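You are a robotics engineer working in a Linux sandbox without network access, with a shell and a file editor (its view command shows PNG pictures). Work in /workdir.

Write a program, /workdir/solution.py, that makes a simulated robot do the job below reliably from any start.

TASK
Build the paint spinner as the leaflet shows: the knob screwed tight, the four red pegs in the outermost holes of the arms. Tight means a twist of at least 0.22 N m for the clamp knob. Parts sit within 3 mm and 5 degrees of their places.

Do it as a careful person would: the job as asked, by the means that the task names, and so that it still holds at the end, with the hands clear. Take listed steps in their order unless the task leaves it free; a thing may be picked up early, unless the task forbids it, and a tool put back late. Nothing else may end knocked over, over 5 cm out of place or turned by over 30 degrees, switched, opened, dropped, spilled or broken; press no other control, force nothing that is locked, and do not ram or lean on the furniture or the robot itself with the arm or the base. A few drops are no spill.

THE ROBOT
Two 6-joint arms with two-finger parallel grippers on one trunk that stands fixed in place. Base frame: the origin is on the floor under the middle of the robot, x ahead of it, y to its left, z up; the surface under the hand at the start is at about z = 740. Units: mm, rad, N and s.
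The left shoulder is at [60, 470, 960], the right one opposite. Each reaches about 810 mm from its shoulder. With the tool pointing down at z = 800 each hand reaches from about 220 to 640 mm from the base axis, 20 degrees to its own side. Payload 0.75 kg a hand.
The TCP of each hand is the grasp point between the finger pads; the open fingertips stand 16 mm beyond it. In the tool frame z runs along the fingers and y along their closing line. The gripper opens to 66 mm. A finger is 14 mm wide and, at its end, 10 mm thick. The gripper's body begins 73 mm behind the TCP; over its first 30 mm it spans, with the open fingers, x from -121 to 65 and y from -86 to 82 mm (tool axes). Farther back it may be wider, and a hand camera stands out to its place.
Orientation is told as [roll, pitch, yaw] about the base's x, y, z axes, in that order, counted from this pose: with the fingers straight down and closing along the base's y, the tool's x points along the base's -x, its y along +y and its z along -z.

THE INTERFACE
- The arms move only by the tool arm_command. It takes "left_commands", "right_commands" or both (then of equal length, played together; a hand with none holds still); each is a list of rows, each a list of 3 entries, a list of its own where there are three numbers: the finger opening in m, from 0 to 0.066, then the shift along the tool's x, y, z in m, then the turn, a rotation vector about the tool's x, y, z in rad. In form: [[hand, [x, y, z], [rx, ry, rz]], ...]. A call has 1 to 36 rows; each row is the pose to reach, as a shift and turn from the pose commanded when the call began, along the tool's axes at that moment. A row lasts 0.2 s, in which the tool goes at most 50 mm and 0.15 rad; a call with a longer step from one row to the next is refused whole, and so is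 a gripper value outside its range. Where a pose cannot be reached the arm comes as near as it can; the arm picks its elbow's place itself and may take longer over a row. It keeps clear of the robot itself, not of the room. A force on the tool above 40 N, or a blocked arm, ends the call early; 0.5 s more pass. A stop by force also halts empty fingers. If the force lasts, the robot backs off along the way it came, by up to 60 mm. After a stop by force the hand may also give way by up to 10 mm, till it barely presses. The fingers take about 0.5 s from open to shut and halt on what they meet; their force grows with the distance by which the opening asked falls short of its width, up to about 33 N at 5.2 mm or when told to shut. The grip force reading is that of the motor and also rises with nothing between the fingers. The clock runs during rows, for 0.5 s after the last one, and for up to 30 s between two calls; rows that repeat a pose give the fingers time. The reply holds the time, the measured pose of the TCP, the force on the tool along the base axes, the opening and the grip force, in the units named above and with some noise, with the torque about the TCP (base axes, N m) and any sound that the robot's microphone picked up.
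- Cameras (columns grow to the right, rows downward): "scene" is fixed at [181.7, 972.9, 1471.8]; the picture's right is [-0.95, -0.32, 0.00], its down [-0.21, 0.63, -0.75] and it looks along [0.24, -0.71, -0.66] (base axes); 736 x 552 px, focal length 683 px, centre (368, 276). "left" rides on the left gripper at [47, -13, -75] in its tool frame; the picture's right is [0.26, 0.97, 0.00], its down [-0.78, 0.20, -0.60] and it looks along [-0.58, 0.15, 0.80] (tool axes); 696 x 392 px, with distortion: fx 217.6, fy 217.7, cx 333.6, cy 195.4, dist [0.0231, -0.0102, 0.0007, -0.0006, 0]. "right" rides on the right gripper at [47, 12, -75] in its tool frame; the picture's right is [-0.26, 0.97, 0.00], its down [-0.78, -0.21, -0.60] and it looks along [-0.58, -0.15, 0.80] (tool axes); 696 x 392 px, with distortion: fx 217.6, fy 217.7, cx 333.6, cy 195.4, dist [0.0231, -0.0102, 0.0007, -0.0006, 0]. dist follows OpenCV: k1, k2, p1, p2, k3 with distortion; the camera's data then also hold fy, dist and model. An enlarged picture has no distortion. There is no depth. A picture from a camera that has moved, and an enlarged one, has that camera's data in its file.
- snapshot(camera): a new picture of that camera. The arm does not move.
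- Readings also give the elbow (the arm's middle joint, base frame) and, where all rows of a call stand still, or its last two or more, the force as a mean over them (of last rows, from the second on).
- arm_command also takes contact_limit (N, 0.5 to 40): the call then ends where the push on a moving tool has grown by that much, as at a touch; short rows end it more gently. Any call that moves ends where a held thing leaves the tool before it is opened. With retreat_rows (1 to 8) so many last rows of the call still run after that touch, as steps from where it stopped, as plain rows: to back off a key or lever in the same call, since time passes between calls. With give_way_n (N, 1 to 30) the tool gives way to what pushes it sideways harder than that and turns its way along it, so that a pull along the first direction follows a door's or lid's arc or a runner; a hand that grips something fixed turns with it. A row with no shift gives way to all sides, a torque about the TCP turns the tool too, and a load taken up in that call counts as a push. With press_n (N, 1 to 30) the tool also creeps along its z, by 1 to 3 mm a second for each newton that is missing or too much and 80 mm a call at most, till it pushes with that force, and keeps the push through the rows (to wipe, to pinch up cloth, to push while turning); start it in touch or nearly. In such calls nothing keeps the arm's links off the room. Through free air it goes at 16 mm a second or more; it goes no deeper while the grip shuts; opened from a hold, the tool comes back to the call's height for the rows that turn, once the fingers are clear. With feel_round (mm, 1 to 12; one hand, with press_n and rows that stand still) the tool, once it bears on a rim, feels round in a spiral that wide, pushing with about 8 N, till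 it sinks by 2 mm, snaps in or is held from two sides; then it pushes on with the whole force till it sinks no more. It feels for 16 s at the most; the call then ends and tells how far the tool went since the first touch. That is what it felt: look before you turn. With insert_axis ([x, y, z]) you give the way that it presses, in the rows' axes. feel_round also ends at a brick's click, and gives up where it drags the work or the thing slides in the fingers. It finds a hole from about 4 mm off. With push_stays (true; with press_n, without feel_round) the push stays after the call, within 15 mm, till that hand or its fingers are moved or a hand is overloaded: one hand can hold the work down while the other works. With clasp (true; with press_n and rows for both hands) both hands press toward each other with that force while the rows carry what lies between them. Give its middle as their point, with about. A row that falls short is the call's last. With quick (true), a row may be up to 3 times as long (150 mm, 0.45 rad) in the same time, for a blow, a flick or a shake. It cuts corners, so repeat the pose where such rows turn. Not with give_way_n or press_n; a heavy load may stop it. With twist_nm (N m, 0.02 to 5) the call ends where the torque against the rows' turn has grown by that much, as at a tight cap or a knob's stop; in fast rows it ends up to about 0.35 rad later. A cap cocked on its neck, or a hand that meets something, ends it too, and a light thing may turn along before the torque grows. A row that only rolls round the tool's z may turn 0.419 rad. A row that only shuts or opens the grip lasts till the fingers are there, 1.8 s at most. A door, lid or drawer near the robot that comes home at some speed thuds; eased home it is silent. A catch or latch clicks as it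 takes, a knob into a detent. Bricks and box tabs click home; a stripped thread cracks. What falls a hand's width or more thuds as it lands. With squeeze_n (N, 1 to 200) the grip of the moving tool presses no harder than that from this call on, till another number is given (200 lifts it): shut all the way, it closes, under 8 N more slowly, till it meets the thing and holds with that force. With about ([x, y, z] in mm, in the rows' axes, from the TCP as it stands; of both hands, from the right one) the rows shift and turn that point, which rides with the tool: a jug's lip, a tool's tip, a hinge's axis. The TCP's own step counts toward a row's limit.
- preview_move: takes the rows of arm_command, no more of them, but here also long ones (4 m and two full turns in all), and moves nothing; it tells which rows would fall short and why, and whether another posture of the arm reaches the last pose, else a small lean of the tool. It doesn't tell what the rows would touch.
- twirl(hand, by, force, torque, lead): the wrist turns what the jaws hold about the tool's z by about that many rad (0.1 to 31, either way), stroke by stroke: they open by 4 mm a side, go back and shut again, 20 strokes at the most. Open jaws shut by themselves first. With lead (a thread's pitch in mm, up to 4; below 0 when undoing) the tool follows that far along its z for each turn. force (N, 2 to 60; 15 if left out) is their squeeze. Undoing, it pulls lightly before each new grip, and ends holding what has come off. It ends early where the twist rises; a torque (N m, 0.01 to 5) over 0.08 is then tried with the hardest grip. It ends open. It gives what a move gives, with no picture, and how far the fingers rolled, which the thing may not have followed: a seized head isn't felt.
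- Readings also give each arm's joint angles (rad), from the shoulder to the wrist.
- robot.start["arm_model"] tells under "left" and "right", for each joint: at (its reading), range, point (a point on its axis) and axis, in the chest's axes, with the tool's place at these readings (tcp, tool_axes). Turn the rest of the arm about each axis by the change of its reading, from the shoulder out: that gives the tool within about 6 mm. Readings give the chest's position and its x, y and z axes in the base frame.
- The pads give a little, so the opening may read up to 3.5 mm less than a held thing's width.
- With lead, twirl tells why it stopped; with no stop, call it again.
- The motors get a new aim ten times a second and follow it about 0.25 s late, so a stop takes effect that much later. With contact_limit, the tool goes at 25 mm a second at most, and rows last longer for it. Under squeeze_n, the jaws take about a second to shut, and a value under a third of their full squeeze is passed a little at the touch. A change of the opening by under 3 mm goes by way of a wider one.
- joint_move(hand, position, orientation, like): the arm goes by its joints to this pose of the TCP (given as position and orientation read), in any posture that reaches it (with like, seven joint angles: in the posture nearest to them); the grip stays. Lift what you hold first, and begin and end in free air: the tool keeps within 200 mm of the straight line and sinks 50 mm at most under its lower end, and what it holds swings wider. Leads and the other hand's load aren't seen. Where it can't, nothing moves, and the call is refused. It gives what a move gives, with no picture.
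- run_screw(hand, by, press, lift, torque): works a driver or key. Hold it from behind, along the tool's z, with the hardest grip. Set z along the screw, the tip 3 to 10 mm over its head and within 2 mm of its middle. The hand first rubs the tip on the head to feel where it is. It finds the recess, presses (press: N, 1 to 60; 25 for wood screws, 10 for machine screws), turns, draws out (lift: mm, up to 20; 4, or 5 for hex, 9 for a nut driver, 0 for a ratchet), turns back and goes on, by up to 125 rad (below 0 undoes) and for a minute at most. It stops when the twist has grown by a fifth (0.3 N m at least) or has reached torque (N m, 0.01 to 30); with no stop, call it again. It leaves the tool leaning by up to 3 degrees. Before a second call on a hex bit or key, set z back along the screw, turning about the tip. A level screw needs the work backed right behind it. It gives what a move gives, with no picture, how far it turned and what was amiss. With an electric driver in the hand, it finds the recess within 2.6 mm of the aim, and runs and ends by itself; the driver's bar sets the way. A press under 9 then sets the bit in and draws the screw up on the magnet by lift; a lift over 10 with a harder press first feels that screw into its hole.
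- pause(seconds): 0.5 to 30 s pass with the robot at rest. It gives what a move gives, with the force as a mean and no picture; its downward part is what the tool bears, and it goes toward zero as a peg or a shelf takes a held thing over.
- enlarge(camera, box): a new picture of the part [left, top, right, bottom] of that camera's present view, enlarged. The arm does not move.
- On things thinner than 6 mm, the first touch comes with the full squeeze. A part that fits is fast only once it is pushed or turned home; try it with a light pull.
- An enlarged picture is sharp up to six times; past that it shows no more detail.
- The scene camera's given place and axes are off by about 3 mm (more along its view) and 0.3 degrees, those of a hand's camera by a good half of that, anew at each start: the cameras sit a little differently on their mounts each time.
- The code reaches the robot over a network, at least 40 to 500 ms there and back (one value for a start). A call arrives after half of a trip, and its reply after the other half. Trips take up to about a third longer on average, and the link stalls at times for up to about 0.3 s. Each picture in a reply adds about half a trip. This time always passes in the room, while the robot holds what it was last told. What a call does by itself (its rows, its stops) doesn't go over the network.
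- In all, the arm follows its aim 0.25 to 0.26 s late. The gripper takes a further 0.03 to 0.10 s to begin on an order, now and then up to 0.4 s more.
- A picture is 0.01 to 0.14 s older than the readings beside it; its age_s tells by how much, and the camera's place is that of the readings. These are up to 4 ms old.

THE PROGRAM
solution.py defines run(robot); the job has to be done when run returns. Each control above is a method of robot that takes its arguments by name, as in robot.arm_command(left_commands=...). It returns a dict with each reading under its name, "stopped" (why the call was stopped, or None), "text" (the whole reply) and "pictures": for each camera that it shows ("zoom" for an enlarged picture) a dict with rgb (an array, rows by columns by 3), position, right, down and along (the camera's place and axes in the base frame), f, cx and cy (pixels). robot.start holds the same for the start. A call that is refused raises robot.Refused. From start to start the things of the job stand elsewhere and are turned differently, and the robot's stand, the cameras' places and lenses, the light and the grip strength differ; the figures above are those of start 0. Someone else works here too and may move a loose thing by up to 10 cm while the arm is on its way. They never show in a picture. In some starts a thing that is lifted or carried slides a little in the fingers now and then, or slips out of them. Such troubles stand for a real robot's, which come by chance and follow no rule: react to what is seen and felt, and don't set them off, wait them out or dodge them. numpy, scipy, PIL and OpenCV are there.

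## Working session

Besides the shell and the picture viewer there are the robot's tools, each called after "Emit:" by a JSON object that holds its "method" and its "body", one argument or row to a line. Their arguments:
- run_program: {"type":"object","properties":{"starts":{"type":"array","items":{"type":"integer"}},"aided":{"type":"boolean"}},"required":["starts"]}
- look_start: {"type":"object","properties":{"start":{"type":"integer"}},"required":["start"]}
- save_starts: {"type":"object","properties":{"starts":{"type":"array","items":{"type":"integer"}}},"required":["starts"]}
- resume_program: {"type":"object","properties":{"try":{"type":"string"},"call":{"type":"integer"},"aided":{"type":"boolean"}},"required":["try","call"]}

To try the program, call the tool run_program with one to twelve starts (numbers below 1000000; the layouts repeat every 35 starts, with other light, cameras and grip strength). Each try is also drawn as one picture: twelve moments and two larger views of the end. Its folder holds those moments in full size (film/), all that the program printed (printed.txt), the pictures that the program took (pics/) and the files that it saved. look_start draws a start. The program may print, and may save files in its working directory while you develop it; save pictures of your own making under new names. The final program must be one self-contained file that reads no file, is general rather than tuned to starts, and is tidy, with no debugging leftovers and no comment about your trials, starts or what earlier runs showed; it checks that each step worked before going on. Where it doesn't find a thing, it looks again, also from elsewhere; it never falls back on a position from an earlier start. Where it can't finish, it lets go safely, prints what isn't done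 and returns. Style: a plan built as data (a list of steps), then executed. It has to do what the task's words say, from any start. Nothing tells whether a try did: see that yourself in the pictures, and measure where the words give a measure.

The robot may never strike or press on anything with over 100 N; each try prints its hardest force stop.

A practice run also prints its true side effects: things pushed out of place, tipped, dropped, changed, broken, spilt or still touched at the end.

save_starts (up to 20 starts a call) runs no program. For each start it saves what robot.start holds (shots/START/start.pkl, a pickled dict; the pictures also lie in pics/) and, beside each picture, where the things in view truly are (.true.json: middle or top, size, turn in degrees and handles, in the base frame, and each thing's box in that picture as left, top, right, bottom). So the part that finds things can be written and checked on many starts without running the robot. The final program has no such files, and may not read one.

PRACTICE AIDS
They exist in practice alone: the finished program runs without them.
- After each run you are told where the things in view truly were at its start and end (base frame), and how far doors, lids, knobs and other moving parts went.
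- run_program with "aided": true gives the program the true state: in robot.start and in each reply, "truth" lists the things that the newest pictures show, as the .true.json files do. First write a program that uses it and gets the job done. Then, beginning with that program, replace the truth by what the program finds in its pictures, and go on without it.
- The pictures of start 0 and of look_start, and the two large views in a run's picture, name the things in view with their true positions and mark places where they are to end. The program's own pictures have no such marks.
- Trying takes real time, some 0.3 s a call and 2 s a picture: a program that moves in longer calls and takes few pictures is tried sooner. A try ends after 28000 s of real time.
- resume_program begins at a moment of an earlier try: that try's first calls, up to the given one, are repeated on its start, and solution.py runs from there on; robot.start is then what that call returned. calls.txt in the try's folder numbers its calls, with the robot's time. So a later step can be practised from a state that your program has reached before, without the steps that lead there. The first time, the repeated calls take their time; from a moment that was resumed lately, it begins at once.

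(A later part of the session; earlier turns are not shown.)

Emit:
{"method": "run_program", "body": {
  "starts": [24,25,26,27,28,29,30,31,32,33],
  "aided": false
}}

```text
start 24: the program ran to its end; ended at 1856 s after 1150 calls; force stops 0; side effects: none; picture: runs/036_start24/film.png
truly, at the start (base frame, mm): spinner foot middle [351.0, 183.0, 777.0], turned 160.0 degrees; splash bowl middle [387.0, 422.0, 788.0], turned 86.0 degrees; ball bearing middle [288.0, -49.0, 751.0], turned -104.0 degrees; spinner hub middle [455.0, -250.0, 772.0], turned 163.0 degrees; blue spinner arm middle [351.0, -27.0, 752.0], turned 94.0 degrees; orange spinner arm middle [423.0, -95.0, 752.0], turned -90.0 degrees; carrier peg middle [462.0, -75.0, 766.0], turned -137.0 degrees; carrier peg middle [333.0, -173.0, 766.0], turned -105.0 degrees; carrier peg middle [440.0, 43.0, 766.0], turned -47.0 degrees; carrier peg middle [551.0, 107.0, 766.0], turned 25.0 degrees; clamp knob middle [547.0, -231.0, 755.0], turned -125.0 degrees; spinner board middle [398.0, 195.0, 743.0], turned -90.0 degrees; spinner leaflet middle [695.0, 218.0, 873.0], turned -90.0 degrees; peg holder middle [503.0, -95.0, 753.0], turned -90.0 degrees
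truly, at the end (base frame, mm): spinner foot middle [316.0, 234.0, 777.0], turned 162.0 degrees; splash bowl middle [316.0, 234.0, 810.0], turned 62.0 degrees; spinner hub middle [316.0, 233.0, 812.0], turned 148.0 degrees; blue spinner arm middle [316.0, 234.0, 822.0], turned 148.0 degrees; orange spinner arm middle [316.0, 234.0, 822.0], turned -121.0 degrees; carrier peg middle [268.0, 155.0, 837.0], turned -65.0 degrees; carrier peg middle [364.0, 312.0, 837.0], turned -80.0 degrees; carrier peg middle [394.0, 185.0, 837.0], turned -128.0 degrees; carrier peg middle [238.0, 283.0, 837.0], turned -68.0 degrees; clamp knob middle [316.0, 233.0, 837.0], turned -91.0 degrees; teal t-shirt middle [250.0, -645.0, 762.0]
lay the blue arm on the hub: the left hand was stopped: stopped in row 10 (left hand): the held thing left the tool; the commanded pose is now the measured one
set the knob on the stud: the knob is not where it was

start 25: the program ran to its end; ended at 1792 s after 1057 calls; force stops 0; side effects: none; picture: runs/036_start25/film.png
truly, at the start (base frame, mm): spinner foot middle [487.0, 217.0, 777.0], turned 105.0 degrees; splash bowl middle [452.0, 524.0, 788.0], turned -177.0 degrees; ball bearing middle [329.0, 172.0, 751.0], turned -148.0 degrees; spinner hub middle [576.0, 64.0, 772.0], turned 103.0 degrees; blue spinner arm middle [457.0, -303.0, 746.0], turned 175.0 degrees; orange spinner arm middle [463.0, -114.0, 752.0], turned -91.0 degrees; carrier peg middle [311.0, -37.0, 766.0], turned -97.0 degrees; carrier peg middle [330.0, 90.0, 766.0], turned 143.0 degrees; carrier peg middle [502.0, -42.0, 766.0], turned 130.0 degrees; carrier peg middle [327.0, -170.0, 766.0], turned 67.0 degrees; clamp knob middle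 [427.0, 50.0, 755.0], turned -16.0 degrees; peg holder middle [543.0, -116.0, 753.0], turned -91.0 degrees; spinner board middle [443.0, 176.0, 743.0], turned -91.0 degrees
truly, at the end (base frame, mm): splash bowl middle [407.0, 230.0, 810.0], turned 147.0 degrees; spinner hub middle [406.0, 229.0, 812.0], turned 58.0 degrees; blue spinner arm middle [406.0, 229.0, 822.0], turned 147.0 degrees; orange spinner arm middle [406.0, 229.0, 822.0], turned 59.0 degrees; carrier peg middle [484.0, 180.0, 837.0], turned 17.0 degrees; carrier peg middle [358.0, 151.0, 837.0], turned 50.0 degrees; carrier peg middle [329.0, 280.0, 837.0], turned -57.0 degrees; carrier peg middle [454.0, 308.0, 837.0], turned -31.0 degrees; clamp knob middle [406.0, 229.0, 837.0], turned 179.0 degrees; teal t-shirt middle [300.0, -645.0, 762.0]

start 26: the program ran to its end; ended at 1940 s after 1280 calls; force stops 0; side effects: none; picture: runs/036_start26/film.png
truly, at the start (base frame, mm): spinner foot middle [481.0, 127.0, 777.0], turned 147.0 degrees; splash bowl middle [442.0, 497.0, 788.0], turned -67.0 degrees; ball bearing middle [608.0, 76.0, 751.0], turned -153.0 degrees; spinner hub middle [284.0, -159.0, 772.0], turned -155.0 degrees; blue spinner arm middle [418.0, -145.0, 752.0], turned -90.0 degrees; orange spinner arm middle [473.0, -145.0, 752.0], turned -90.0 degrees; carrier peg middle [624.0, -208.0, 766.0], turned 164.0 degrees; carrier peg middle [521.0, -297.0, 766.0], turned 126.0 degrees; carrier peg middle [304.0, -297.0, 766.0], turned 160.0 degrees; carrier peg middle [611.0, 4.0, 766.0], turned 77.0 degrees; clamp knob middle [362.0, -197.0, 755.0], turned 154.0 degrees; spinner board middle [448.0, 145.0, 743.0], turned -90.0 degrees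; peg holder middle [553.0, -145.0, 753.0], turned -90.0 degrees; spinner leaflet middle [744.0, 135.0, 873.0], turned -90.0 degrees
truly, at the end (base frame, mm): splash bowl middle [458.0, 195.0, 810.0], turned -97.0 degrees; spinner hub middle [459.0, 195.0, 812.0], turned -173.0 degrees; blue spinner arm middle [458.0, 195.0, 822.0], turned -82.0 degrees; orange spinner arm middle [458.0, 195.0, 822.0], turned -173.0 degrees; carrier peg middle [471.0, 104.0, 837.0], turned -103.0 degrees; carrier peg middle [550.0, 207.0, 837.0], turned -141.0 degrees; carrier peg middle [446.0, 286.0, 837.0], turned -152.0 degrees; carrier peg middle [367.0, 183.0, 837.0], turned 143.0 degrees; clamp knob middle [459.0, 195.0, 837.0], turned 131.0 degrees; teal t-shirt middle [300.0, -695.0, 762.0]

start 27: the program ran to its end; ended at 2196 s after 1406 calls; force stops 0; side effects: none; picture: runs/036_start27/film.png
truly, at the start (base frame, mm): spinner foot middle [441.0, 36.0, 777.0], turned 105.0 degrees; splash bowl middle [450.0, 362.0, 788.0], turned 71.0 degrees; ball bearing middle [271.0, -39.0, 751.0], turned 62.0 degrees; spinner hub middle [315.0, -374.0, 772.0], turned -112.0 degrees; blue spinner arm middle [418.0, -295.0, 752.0], turned -90.0 degrees; orange spinner arm middle [458.0, -467.0, 750.0], turned 9.0 degrees; carrier peg middle [571.0, 0.0, 766.0], turned 130.0 degrees; carrier peg middle [556.0, -144.0, 766.0], turned 127.0 degrees; carrier peg middle [309.0, -151.0, 766.0], turned 101.0 degrees; carrier peg middle [779.0, -295.0, 760.0], turned -151.0 degrees; clamp knob middle [488.0, -289.0, 755.0], turned -25.0 degrees; spinner board middle [448.0, -5.0, 743.0], turned -90.0 degrees; peg holder middle [553.0, -295.0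, 753.0], turned -90.0 degrees; spinner leaflet middle [742.0, -1.0, 873.0], turned -90.0 degrees
truly, at the end (base frame, mm): splash bowl middle [343.0, 179.0, 810.0], turned 41.0 degrees; spinner hub middle [342.0, 179.0, 812.0], turned -113.0 degrees; blue spinner arm middle [342.0, 179.0, 822.0], turned 68.0 degrees; orange spinner arm middle [342.0, 179.0, 822.0], turned 157.0 degrees; carrier peg middle [257.0, 214.0, 837.0], turned 60.0 degrees; carrier peg middle [308.0, 93.0, 837.0], turned 178.0 degrees; carrier peg middle [427.0, 143.0, 837.0], turned -118.0 degrees; carrier peg middle [779.0, -295.0, 760.0], turned -151.0 degrees; clamp knob middle [342.0, 179.0, 837.0], turned -64.0 degrees; teal t-shirt middle [300.0, -845.0, 762.0]
put the hub on the bearing: something has been moved
lay the blue arm on the hub: the blue arm does not go on
put the pegs in the outermost holes: the peg is out of reach
put the pegs in the outermost holes: the peg is out of reach
put the pegs in the outermost holes: the peg is out of reach
put the pegs in the outermost holes: the peg is out of reach
put the pegs in the outermost holes: the peg is out of reach
put the pegs in the outermost holes: the peg is out of reach
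put the pegs in the outermost holes: the peg is out of reach
put the pegs in the outermost holes: the peg is out of reach
not done: put the pegs in the outermost holes; take the hands away

start 28: the program ran to its end; ended at 1874 s after 1239 calls; force stops 0; side effects: none; picture: runs/036_start28/film.png
truly, at the start (base frame, mm): spinner foot middle [444.0, 244.0, 777.0], turned 151.0 degrees; splash bowl middle [443.0, 578.0, 788.0], turned 43.0 degrees; ball bearing middle [319.0, 73.0, 751.0], turned 68.0 degrees; spinner hub middle [552.0, -269.0, 770.0], turned 101.0 degrees; blue spinner arm middle [406.0, -273.0, 751.0], turned 83.0 degrees; orange spinner arm middle [614.0, 121.0, 752.0], turned -85.0 degrees; carrier peg middle [549.0, 113.0, 766.0], turned 95.0 degrees; carrier peg middle [636.0, -151.0, 760.0], turned -153.0 degrees; carrier peg middle [639.0, -105.0, 760.0], turned 150.0 degrees; carrier peg middle [381.0, -103.0, 766.0], turned -38.0 degrees; clamp knob middle [303.0, -200.0, 755.0], turned 57.0 degrees; teal t-shirt middle [300.0, -645.0, 762.0]; spinner board middle [448.0, 195.0, 743.0], turned -90.0 degrees; spinner leaflet middle [747.0, 189.0, 873.0], turned -91.0 degrees; peg holder middle [553.0, -95.0, 753.0], turned -90.0 degrees
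truly, at the end (base frame, mm): splash bowl middle [412.0, 221.0, 810.0], turned -9.0 degrees; spinner hub middle [411.0, 222.0, 812.0], turned 137.0 degrees; blue spinner arm middle [412.0, 222.0, 822.0], turned -44.0 degrees; orange spinner arm middle [412.0, 222.0, 822.0], turned 48.0 degrees; carrier peg middle [478.0, 158.0, 837.0], turned -101.0 degrees; carrier peg middle [474.0, 290.0, 837.0], turned -129.0 degrees; carrier peg middle [345.0, 286.0, 837.0], turned -76.0 degrees; carrier peg middle [350.0, 154.0, 837.0], turned -8.0 degrees; clamp knob middle [411.0, 222.0, 837.0], turned 55.0 degrees; teal t-shirt middle [300.0, -645.0, 762.0]

start 29: the program ran to its end; ended at 2528 s after 1274 calls; force stops 0; side effects: none; picture: runs/036_start29/film.png
truly, at the start (base frame, mm): spinner foot middle [436.0, 239.0, 777.0], turned 175.0 degrees; splash bowl middle [473.0, 492.0, 788.0], turned -19.0 degrees; ball bearing middle [305.0, 254.0, 751.0], turned 167.0 degrees; spinner hub middle [663.0, -95.0, 766.0], turned 63.0 degrees; blue spinner arm middle [407.0, -97.0, 752.0], turned -91.0 degrees; orange spinner arm middle [287.0, 96.0, 752.0], turned 106.0 degrees; carrier peg middle [558.0, 233.0, 766.0], turned -99.0 degrees; carrier peg middle [384.0, 30.0, 766.0], turned 160.0 degrees; carrier peg middle [296.0, -87.0, 766.0], turned -17.0 degrees; carrier peg middle [305.0, -131.0, 766.0], turned -120.0 degrees; clamp knob middle [421.0, -242.0, 755.0], turned 148.0 degrees; spinner board middle [441.0, 193.0, 743.0], turned -91.0 degrees; peg holder middle [542.0, -99.0, 753.0], turned -91.0 degrees
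truly, at the end (base frame, mm): splash bowl middle [460.0, 189.0, 810.0], turned -67.0 degrees; spinner hub middle [460.0, 189.0, 812.0], turned -30.0 degrees; blue spinner arm middle [460.0, 189.0, 822.0], turned -119.0 degrees; orange spinner arm middle [460.0, 189.0, 822.0], turned 151.0 degrees; carrier peg middle [416.0, 108.0, 837.0], turned -13.0 degrees; carrier peg middle [379.0, 234.0, 837.0], turned -82.0 degrees; carrier peg middle [540.0, 144.0, 837.0], turned 97.0 degrees; carrier peg middle [505.0, 269.0, 837.0], turned -80.0 degrees; clamp knob middle [460.0, 189.0, 837.0], turned 179.0 degrees; teal t-shirt middle [300.0, -645.0, 762.0]
find the parts: the hub is nowhere to be seen

start 30: the program ran to its end; ended at 772 s after 429 calls; force stops 5, the hardest at 44 N; side effects: none; picture: runs/036_start30/film.png
truly, at the start (base frame, mm): spinner foot middle [440.0, 221.0, 777.0], turned 166.0 degrees; splash bowl middle [427.0, 541.0, 788.0], turned 74.0 degrees; ball bearing middle [319.0, 180.0, 751.0], turned -138.0 degrees; spinner hub middle [328.0, -25.0, 772.0], turned 159.0 degrees; blue spinner arm middle [409.0, -110.0, 752.0], turned -90.0 degrees; orange spinner arm middle [402.0, 88.0, 752.0], turned -8.0 degrees; carrier peg middle [600.0, -125.0, 766.0], turned 27.0 degrees; carrier peg middle [639.0, -90.0, 760.0], turned -119.0 degrees; carrier peg middle [363.0, -260.0, 766.0], turned -7.0 degrees; carrier peg middle [418.0, 39.0, 766.0], turned 97.0 degrees; clamp knob middle [463.0, -74.0, 755.0], turned 108.0 degrees; peg holder middle [544.0, -111.0, 753.0], turned -90.0 degrees; spinner board middle [441.0, 180.0, 743.0], turned -90.0 degrees
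truly, at the end (base frame, mm): spinner foot middle [321.0, 247.0, 777.0], turned 166.0 degrees; splash bowl middle [301.0, 305.0, 830.0], turned 10.0 degrees; ball bearing middle [544.0, 308.0, 751.0], turned 30.0 degrees; spinner hub middle [327.0, -26.0, 772.0], turned 159.0 degrees; blue spinner arm middle [409.0, -110.0, 752.0], turned -90.0 degrees; orange spinner arm middle [402.0, 88.0, 752.0], turned -8.0 degrees; carrier peg middle [600.0, -125.0, 766.0], turned 27.0 degrees; carrier peg middle [639.0, -90.0, 760.0], turned -119.0 degrees; carrier peg middle [363.0, -260.0, 766.0], turned -7.0 degrees; carrier peg middle [418.0, 39.0, 766.0], turned 97.0 degrees; clamp knob middle [463.0, -74.0, 755.0], turned 108.0 degrees; teal t-shirt middle [300.0, -645.0, 762.0]
put the bearing on the spindle: the left hand was stopped: stopped in row 23 (left hand): the held thing left the tool; the commanded pose is now the measured one
put the bearing on the spindle: the left hand was stopped: stopped in row 17 (left hand): the force on the tool passed its limit at 43 N (the readings are from after the stop); the commanded pose is now the measured one
put the bearing on the spindle: the left hand was stopped: stopped in row 23 (left hand): the force on the tool passed its limit at 44 N (the readings are from after the stop); the commanded pose is now the measured one
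put the bearing on the spindle: the left hand was stopped: stopped in row 24 (left hand): the force on the tool passed its limit at 42 N (the readings are from after the stop); the commanded pose is now the measured one
put the bearing on the spindle: the left hand was stopped: stopped in row 21 (left hand): the held thing left the tool; the commanded pose is now the measured one
put the bearing on the spindle: the left hand was stopped: stopped in row 7 (left hand): the held thing left the tool; the commanded pose is now the measured one
put the bearing on the spindle: the left hand was stopped: stopped in row 24 (left hand): the force on the tool passed its limit at 42 N (the readings are from after the stop); the commanded pose is now the measured one
put the bearing on the spindle: the left hand was stopped: stopped in row 24 (left hand): the force on the tool passed its limit at 40 N (the readings are from after the stop); the commanded pose is now the measured one
not done: put the bearing on the spindle; put the hub on the bearing; lay the blue arm on the hub; lay the orange arm across it; set the knob on the stud; screw the knob tight; put the pegs in the outermost holes; take the hands away

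start 31: the program ran to its end; ended at 2853 s after 1020 calls; force stops 0; side effects: sp arm0 on the floor; picture: runs/036_start31/film.png
truly, at the start (base frame, mm): spinner foot middle [401.0, 358.0, 777.0], turned 95.0 degrees; splash bowl middle [444.0, 643.0, 788.0], turned 123.0 degrees; ball bearing middle [429.0, -210.0, 745.0], turned -101.0 degrees; spinner hub middle [287.0, -154.0, 772.0], turned -28.0 degrees; blue spinner arm middle [266.0, 16.0, 752.0], turned 88.0 degrees; orange spinner arm middle [469.0, 23.0, 752.0], turned 76.0 degrees; carrier peg middle [589.0, 227.0, 766.0], turned 31.0 degrees; carrier peg middle [438.0, 173.0, 766.0], turned 45.0 degrees; carrier peg middle [596.0, -133.0, 766.0], turned 166.0 degrees; carrier peg middle [550.0, 143.0, 766.0], turned -99.0 degrees; clamp knob middle [527.0, -155.0, 755.0], turned -70.0 degrees; spinner board middle [444.0, 285.0, 743.0], turned -91.0 degrees; peg holder middle [543.0, -7.0, 753.0], turned -91.0 degrees; spinner leaflet middle [745.0, 295.0, 873.0], turned -90.0 degrees
truly, at the end (base frame, mm): spinner foot middle [401.0, 358.0, 777.0], turned 95.0 degrees; splash bowl middle [444.0, 643.0, 788.0], turned 123.0 degrees; ball bearing middle [429.0, -210.0, 745.0], turned -101.0 degrees; spinner hub middle [287.0, -154.0, 772.0], turned -28.0 degrees; blue spinner arm middle [306.0, -71.0, 6.0], turned -120.0 degrees; orange spinner arm middle [469.0, 23.0, 752.0], turned 76.0 degrees; carrier peg middle [589.0, 227.0, 766.0], turned 31.0 degrees; carrier peg middle [438.0, 173.0, 766.0], turned 45.0 degrees; carrier peg middle [596.0, -133.0, 766.0], turned 166.0 degrees; carrier peg middle [550.0, 143.0, 766.0], turned -99.0 degrees; clamp knob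 middle [527.0, -155.0, 755.0], turned -70.0 degrees; teal t-shirt middle [300.0, -545.0, 762.0]; spinner board middle [444.0, 285.0, 743.0], turned -91.0 degrees
stand the foot within reach: the left hand was stopped: stopped in row 12 (left hand): the held thing left the tool; the commanded pose is now the measured one
stand the foot within reach: the blue arm is nowhere to be seen
stand the foot within reach: the blue arm is nowhere to be seen
stand the foot within reach: the blue arm is nowhere to be seen
stand the foot within reach: the blue arm is nowhere to be seen
stand the foot within reach: the blue arm is nowhere to be seen
stand the foot within reach: the blue arm is nowhere to be seen
stand the foot within reach: the blue arm is nowhere to be seen
not done: stand the foot within reach; put the bowl on the foot; put the bearing on the spindle; put the hub on the bearing; lay the blue arm on the hub; lay the orange arm across it; set the knob on the stud; screw the knob tight; put the pegs in the outermost holes; take the hands away

start 32: the program ran to its end; ended at 1909 s after 1111 calls; force stops 0; side effects: none; picture: runs/036_start32/film.png
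truly, at the start (base frame, mm): spinner foot middle [450.0, 56.0, 777.0], turned -4.0 degrees; splash bowl middle [502.0, 496.0, 788.0], turned 106.0 degrees; ball bearing middle [321.0, 56.0, 751.0], turned 47.0 degrees; spinner hub middle [378.0, -130.0, 772.0], turned -90.0 degrees; blue spinner arm middle [468.0, -145.0, 752.0], turned -90.0 degrees; orange spinner arm middle [534.0, -187.0, 752.0], turned 93.0 degrees; carrier peg middle [310.0, -23.0, 760.0], turned 162.0 degrees; carrier peg middle [462.0, -357.0, 760.0], turned 176.0 degrees; carrier peg middle [433.0, -188.0, 766.0], turned -90.0 degrees; carrier peg middle [328.0, -96.0, 766.0], turned 76.0 degrees; clamp knob middle [335.0, -317.0, 752.0], turned -152.0 degrees; peg holder middle [603.0, -145.0, 753.0], turned -90.0 degrees; spinner board middle [498.0, 145.0, 743.0], turned -90.0 degrees
truly, at the end (base frame, mm): splash bowl middle [446.0, 195.0, 810.0], turned 76.0 degrees; spinner hub middle [445.0, 195.0, 812.0], turned -119.0 degrees; blue spinner arm middle [445.0, 195.0, 822.0], turned 62.0 degrees; orange spinner arm middle [445.0, 195.0, 822.0], turned -29.0 degrees; carrier peg middle [525.0, 150.0, 837.0], turned -96.0 degrees; carrier peg middle [489.0, 276.0, 837.0], turned -33.0 degrees; carrier peg middle [402.0, 114.0, 837.0], turned -45.0 degrees; carrier peg middle [365.0, 240.0, 837.0], turned 17.0 degrees; clamp knob middle [445.0, 195.0, 837.0], turned 46.0 degrees; teal t-shirt middle [350.0, -695.0, 762.0]

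start 33: the program ran to its end; ended at 2206 s after 1178 calls; force stops 0; side effects: none; picture: runs/036_start33/film.png
truly, at the start (base frame, mm): spinner foot middle [393.0, 224.0, 777.0], turned -124.0 degrees; splash bowl middle [428.0, 494.0, 788.0], turned 24.0 degrees; ball bearing middle [611.0, -51.0, 751.0], turned -103.0 degrees; spinner hub middle [491.0, -317.0, 766.0], turned -80.0 degrees; blue spinner arm middle [418.0, -95.0, 752.0], turned -90.0 degrees; orange spinner arm middle [273.0, -56.0, 752.0], turned 85.0 degrees; carrier peg middle [408.0, 31.0, 766.0], turned -8.0 degrees; carrier peg middle [477.0, 62.0, 766.0], turned 2.0 degrees; carrier peg middle [573.0, 50.0, 766.0], turned 64.0 degrees; carrier peg middle [506.0, 43.0, 766.0], turned -81.0 degrees; clamp knob middle [372.0, -141.0, 755.0], turned -163.0 degrees; spinner board middle [448.0, 195.0, 743.0], turned -90.0 degrees; peg holder middle [553.0, -95.0, 753.0], turned -90.0 degrees; spinner leaflet middle [745.0, 184.0, 873.0], turned -90.0 degrees
truly, at the end (base frame, mm): splash bowl middle [393.0, 223.0, 810.0], turned -8.0 degrees; spinner hub middle [393.0, 223.0, 812.0], turned -38.0 degrees; blue spinner arm middle [393.0, 223.0, 822.0], turned -39.0 degrees; orange spinner arm middle [393.0, 223.0, 822.0], turned 53.0 degrees; carrier peg middle [465.0, 166.0, 837.0], turned 113.0 degrees; carrier peg middle [448.0, 297.0, 837.0], turned -144.0 degrees; carrier peg middle [337.0, 150.0, 837.0], turned 127.0 degrees; carrier peg middle [321.0, 281.0, 837.0], turned -180.0 degrees; clamp knob middle [393.0, 223.0, 837.0], turned 172.0 degrees; teal t-shirt middle [300.0, -645.0, 762.0]
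lay the orange arm across it: the left hand was stopped: stopped in row 7 (left hand): the held thing left the tool; the commanded pose is now the measured one
```

```bash
cd /workdir
cut -c1-190 runs/036_start30/trace.txt | head -90
```

```text
   0    0  free_hand
  40   73  survey cpu 66 board[439. 179. 745.] holder[ 542. -111.  746.] foot[438. 221. 747.] bowl[426. 542. 746.] blue arm[ 407. -111.  746.] orange arm[400.  89. 746.] hub[325. -26. 746.] 
  40   73  free_hand
  40   73  make_room
  40   73   put_aside bearing[317. 181. 746.]
  40   73    take bearing[317. 181. 746.] l0/0.00(0.0)@[317. 181.]
  44  109       fit orange arm 0.93 d [-0.  -0.1 -0.3] tilt 0.8 
  44  109       fit bearing 0.86 d [ 0.  -0.4  0.5] tilt 0.4 
  47  112       fit bearing 0.98 d [-0.3 -0.2  1. ] tilt 0.1 
  50  115       fit bearing 0.98 d [-0.   0.2  0.8] tilt 0.1 
  55  122    stand l0/0.00(0.0)@[517. 331.]
  59  132       fit bearing 0.99 d [ 0.4 -0.   0.3] tilt 2.6 
  63  137     lower off [ 0.8 -1.1  1.5] F [-8.6  2.4 10.4] w 30.0
  67  142       fit bearing 0.98 d [-0.2  0.4  1.6] tilt 0.1 
  67  142   slide foot[438. 221. 747.]
  67  142    take foot[438. 221. 747.] l0/0.00(0.0)@[438. 221.]
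  71  148       fit foot 0.68 d [ 1.  -0.4 -0.5] tilt 0.5 
  71  148       fit bearing 0.72 d [-0.7 -1.2 -0.6] tilt 0.1 
  74  151       fit foot 0.79 d [ 1.1 -0.   0.8] tilt 0.3 
  76  153       fit foot 0.77 d [ 0.1 -0.2  1. ] tilt 0.4 
  97  179      fit foot 0.77 d [ 1.  -0.5  0.6] tilt 0.3 
  97  179  free_hand
  97  179  fit_part bowl(0, 0, 22)
  97  179   sits False [ 92.8 281.7 -22.2] tilt 0.2
  97  179   take bowl[426. 542. 746.] l0/0.00(0.0)@[426. 542.]
 104  189      fit bowl 0.87 d [-0.2  0.9 -0.4] tilt 0.0 
 106  190      fit bowl 0.92 d [ 0.  -0.2 -0.7] tilt 0.2 
 114  201   seat bowl(0, 0, 22) l0/0.00(0.0)@[334. 260.]
 114  201    line_up bowl(0, 0, 22)
 116  208       fit collar 0.95 d [ 3.8 -1.2 -1.3] tilt 0.4 
 120  212       fit collar 0.94 d [ 0.  -0.1 -0.2] tilt 0.6 
 120  212       fit foot 0.77 d [-0.   1.4  0.7] tilt 0.2 
 131  226    lower off [ 0.  -0.3 -1.2] F [-3.   0.5  5.5] w 3.6
 132  226      fit collar 0.95 d [-0.1 -0.3  0.2] tilt 0.8 
 132  226    sits True [ 0.3 -0.5 -1.1] tilt 0.6
 135  231    check_seated bowl[334. 261. 768.] bowl(0, 0, 22)
 136  231        fit bowl 0.82 d [-0.1 -0.4 -0.4] tilt 0.2 
 136  231      sits True [-0.1 -0.4 -0.4] tilt 0.3
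 136  231     seen_on True colour 0.00
 136  231  free_hand
 136  231  fit_part bearing(0, 0, 36)
 136  231   sits False [183.6  68.9 -34.4] tilt 0.1
 136  231   take bearing[517. 330. 748.] l0/0.00(0.5)@[517. 330.]
 140  238      fit bearing 0.86 d [-0.1  0.4 -0.6] tilt 0.2 
 143  241      fit bearing 0.98 d [-0.3  0.1  1. ] tilt 0.1 
 146  244      fit bearing 0.97 d [0.1 0.1 1.2] tilt 0.1 
 151  252   seat bearing(0, 0, 36) l0/0.00(0.5)@[334. 261.]
 151  252    line_up bearing(0, 0, 36)
 152  257     TROUBLE the left hand was stopped: stopped in row 23 (left hand): the held thing left the tool; the commanded pose is now the measured one
 152  257  free_hand
 154  260  fit_part bearing(0, 0, 36)
 154  260   find bearing[431. 300. 874.]
 154  260    lookout
 158  265      fit bearing 0.63 d [ 0.3 -0.5 -0.2] tilt 0.0 
 158  265      fit bearing 0.68 d [ 3.  -3.2 -0.2] tilt 93.8 
 158  265    lookout
 162  272      fit bearing 0.24 d [-0.4 -6.7 -0.9] tilt 2.6 
 162  272      fit bearing 0.28 d [-3.6 -1.2  0.3] tilt 25.2 
 162  272      fit bearing 0.23 d [-7.3 -2.6  0.2] tilt 20.1 
 162  272      fit bearing 0.21 d [ 2.5 -4.9  1.5] tilt 24.6 
 162  272      fit bearing 0.25 d [ 2.6 -2.3  0.9] tilt 21.5 
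 162  272      fit bearing 0.27 d [-3.2 -2.8 -0.2] tilt 25.8 
 162  272      fit bearing 0.26 d [-0.5 -1.3 -1.1] tilt 23.9 
 162  272      fit bearing 0.26 d [-0.   1.7 -0.1] tilt 21.3 
 162  272      fit bearing 0.31 d [-3.  -2.3 -1.8] tilt 25.2 
 162  272      fit bearing 0.55 d [-0.8  0.6 -0.6] tilt 0.0 
 162  272      fit bearing 0.48 d [ 1.5 -4.  -1.8] tilt 93.1 
 162  272    lookout
 166  285      fit bearing 0.20 d [-6.4 -7.3 -0.5] tilt 6.3 
 166  285      fit bearing 0.20 d [-8.2 -4.1  0.5] tilt 20.2 
 166  285      fit bearing 0.16 d [ 3.3 -1.7 -1.4] tilt 22.1 
 166  285      fit bearing 0.20 d [ 2.4 -4.6 -2.4] tilt 24.9 
 166  285      fit bearing 0.21 d [ 2.5 -2.9 -0.6] tilt 20.7 
 166  285      fit bearing 0.20 d [ 3.1 -1.3 -1. ] tilt 26.4 
 166  285      fit bearing 0.20 d [-8.7 -7.7 -1.6] tilt 21.0 
 166  285      fit bearing 0.23 d [-7.7 -7.4  0.2] tilt 23.4 
 166  285      fit bearing 0.18 d [-8.6 -7.1 -1.3] tilt 20.0 
 166  285      fit bearing 0.55 d [-0.8  0.6 -0.6] tilt 0.0 
 166  285    lookout
 171  304      fit bearing 0.20 d [-7.   3.7 -0.8] tilt 6.0 
 171  304      fit bearing 0.24 d [-8.1  8.2  0.1] tilt 21.9 
 171  304      fit bearing 0.21 d [-7.1  8.5  0.7] tilt 20.8 
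 171  304      fit bearing 0.21 d [-8.4  8.7  0.9] tilt 24.7 
 171  304      fit bearing 0.19 d [-8.2  8.1  0.5] tilt 22.1 
 171  304      fit bearing 0.21 d [-8.   5.3  0.8] tilt 25.4 
 171  304      fit bearing 0.17 d [-7.7  7.5  0.1] tilt 23.2 
 171  304      fit bearing 0.21 d [-7.5  4.9 -0.3] tilt 25.2 
 171  304      fit bearing 0.22 d [-8.4  7.6 -0.1] tilt 23.8 
 171  304      fit bearing 0.71 d [0.3 0.5 0.3] tilt 0.1 
 171  304      fit bearing 0.58 d [-0.  -1.  -0.2] tilt 0.2 
```

```bash
cd /workdir && cut -c1-250 runs/036_start31/trace.txt | head -30; echo; head -3 runs/036_start27/trace.txt | cut -c1-400; echo; grep -v "fit " runs/036_start29/trace.txt | head -12 | cut -c1-400
```

```text
   0    0  free_hand
  40   68  survey cpu 74 board[440. 287. 745.] holder[541.  -5. 747.] foot[396. 360. 746.] bowl[437. 645. 745.] blue arm[265.  16. 745.] orange arm[468.  25. 746.] hub[ 285. -152.  746.] knob[ 526. -152.  747.] bearing[ 428. -208.  740.] peg[435. 174
  40   68  free_hand
  40   68  make_room
  40   68   put_aside blue arm[265.  16. 745.]
  40   68    take blue arm[265.  16. 745.] l30/0.00(1.2)@[265.  16.]
  44  106       fit blue arm 0.90 d [0.  0.1 0. ] tilt 2.9 
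  44  106       fit orange arm 0.94 d [ 1.6  0.3 -1.1] tilt 0.8 
  44  106       fit hub 0.73 d [0.7 1.8 1.2] tilt 0.3 
  47  109       fit blue arm 0.90 d [-0.7  0.1 -0.5] tilt 0.6 
  47  109       fit blue arm 0.60 d [ 1.4 -2.4 -4.9] tilt 13.6 
  47  109       fit blue arm 0.83 d [ 1.1  0.  -2.6] tilt 8.5 
  47  109       fit blue arm 0.63 d [ 0.6 -2.1  0.6] tilt 12.2 
  50  112       fit blue arm 0.94 d [ 0.4 -0.  -0.9] tilt 0.5 
  50  112       fit blue arm 0.56 d [ 2.  -2.5 -5.2] tilt 12.8 
  50  112       fit blue arm 0.84 d [ 2.   0.  -2.7] tilt 7.9 
  50  112       fit blue arm 0.60 d [1.4 1.4 0.5] tilt 10.4 
  57  122    stand l30/0.00(0.0)@[539. 329.]
  58  125     TROUBLE the left hand was stopped: stopped in row 12 (left hand): the held thing left the tool; the commanded pose is now the measured one
  58  125  free_hand
  60  128  make_room
  60  128   find blue arm[280.  39. 833.]
  60  128    lookout
  64  134      fit blue arm 0.37 d [-2.8 -0.  -0.2] tilt 0.3 
  64  134      fit blue arm 0.39 d [-1.5 -0.  -0.1] tilt 0.3 
  64  134      fit blue arm 0.38 d [-4.  -0.1 -0.2] tilt 0.3 
  64  134      fit blue arm 0.39 d [0.7 1.1 0.1] tilt 6.7 
  64  134      fit blue arm 0.37 d [ 0.1 -1.  -0.2] tilt 0.0 
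  64  134      fit blue arm 0.40 d [-3.6 -0.  -0.7] tilt 0.4 
  64  134    lookout

   0    0  free_hand
  40   69   find peg[ 760. -286.  741.]
  40   69    lookout

   0    0  free_hand
  40   75   find hub[236. 313. 740.]
  40   75    lookout
  44  110    lookout
  48  120    lookout
  52  133    lookout
  57  152    lookout
  61  165    lookout
  65  180    lookout
  69  194    lookout
  73  207    lookout
  77  217    lookout
```

View /workdir/runs/036_start30/film.png

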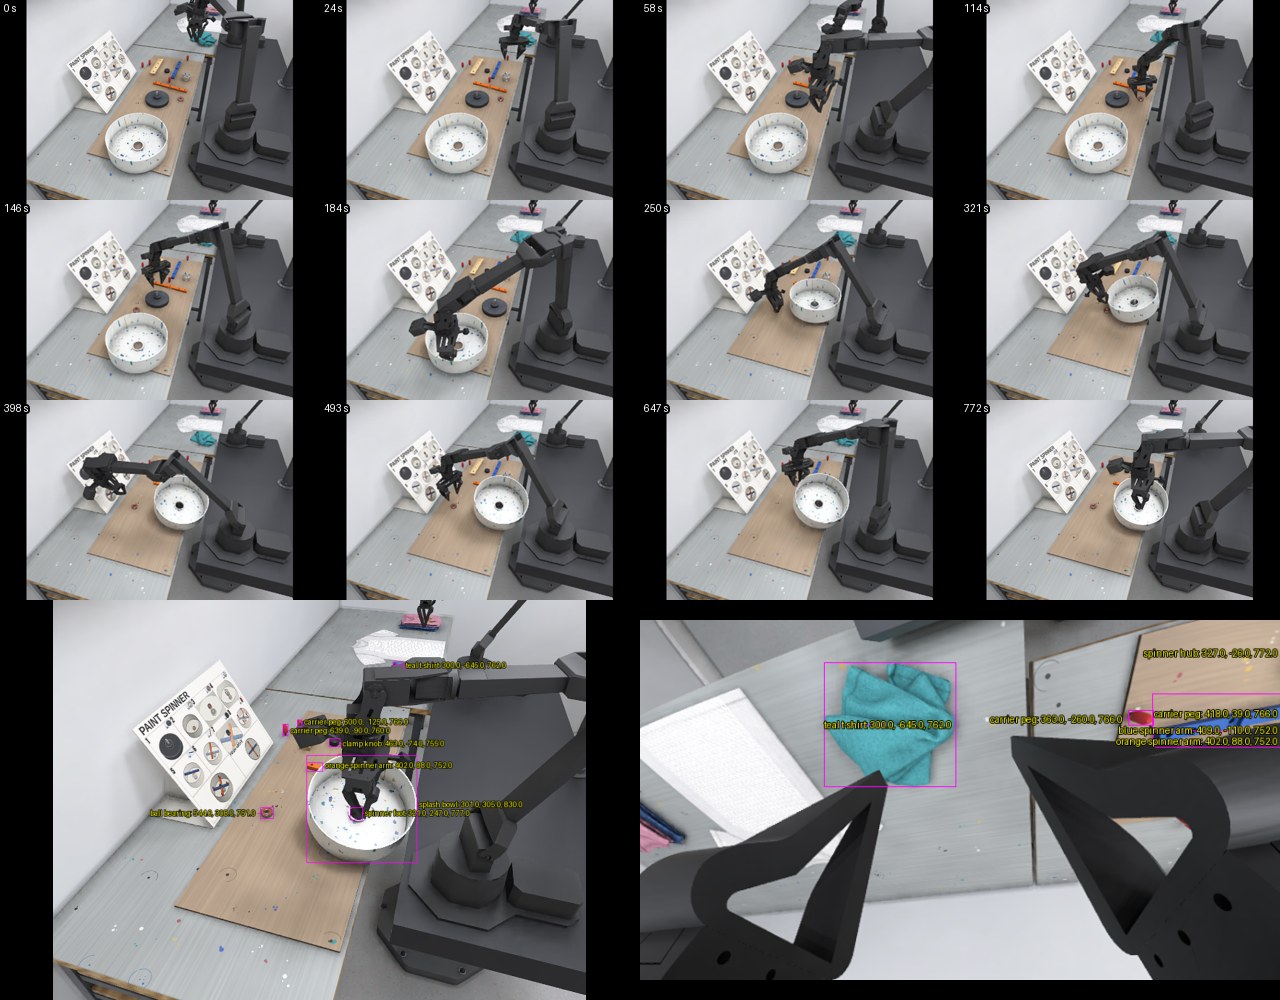

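```bash
cd /workdir; ls; wc -l src/*; diff -rq src tmp/src_036
```

```text
build.py
dev
pics
runs
shots
solution.py
src
start0
tmp
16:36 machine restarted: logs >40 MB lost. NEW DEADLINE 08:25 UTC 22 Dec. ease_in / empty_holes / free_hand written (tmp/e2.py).
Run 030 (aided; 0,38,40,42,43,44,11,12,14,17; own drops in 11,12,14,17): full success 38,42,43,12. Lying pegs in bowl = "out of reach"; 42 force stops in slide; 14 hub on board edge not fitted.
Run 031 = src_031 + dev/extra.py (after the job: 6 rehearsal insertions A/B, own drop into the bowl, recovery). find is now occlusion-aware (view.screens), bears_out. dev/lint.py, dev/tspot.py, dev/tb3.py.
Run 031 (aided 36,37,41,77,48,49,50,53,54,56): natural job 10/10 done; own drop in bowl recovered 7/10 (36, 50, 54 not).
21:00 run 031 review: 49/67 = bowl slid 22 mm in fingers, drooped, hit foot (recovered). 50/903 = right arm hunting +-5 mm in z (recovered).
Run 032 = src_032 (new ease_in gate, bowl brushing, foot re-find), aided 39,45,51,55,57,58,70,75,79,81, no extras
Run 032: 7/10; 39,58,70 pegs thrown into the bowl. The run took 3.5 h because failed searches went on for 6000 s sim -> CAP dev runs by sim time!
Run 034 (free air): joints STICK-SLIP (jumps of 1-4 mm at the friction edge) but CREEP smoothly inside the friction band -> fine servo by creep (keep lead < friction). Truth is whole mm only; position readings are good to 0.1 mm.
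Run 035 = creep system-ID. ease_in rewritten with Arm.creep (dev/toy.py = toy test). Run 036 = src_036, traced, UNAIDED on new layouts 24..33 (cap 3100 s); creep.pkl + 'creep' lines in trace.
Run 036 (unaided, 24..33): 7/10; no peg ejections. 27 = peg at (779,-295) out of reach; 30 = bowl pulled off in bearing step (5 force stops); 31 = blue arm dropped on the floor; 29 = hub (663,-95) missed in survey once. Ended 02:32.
   102 src/a_geometry.py
   208 src/b_arm.py
   104 src/c_view.py
   102 src/e_shapes.py
   132 src/f_parts.py
    95 src/g_fit.py
   117 src/h_calibration.py
    76 src/i_search.py
   256 src/j_planner.py
   238 src/k_bench.py
   338 src/l_hands.py
   389 src/m_builder.py
  2157 total
```

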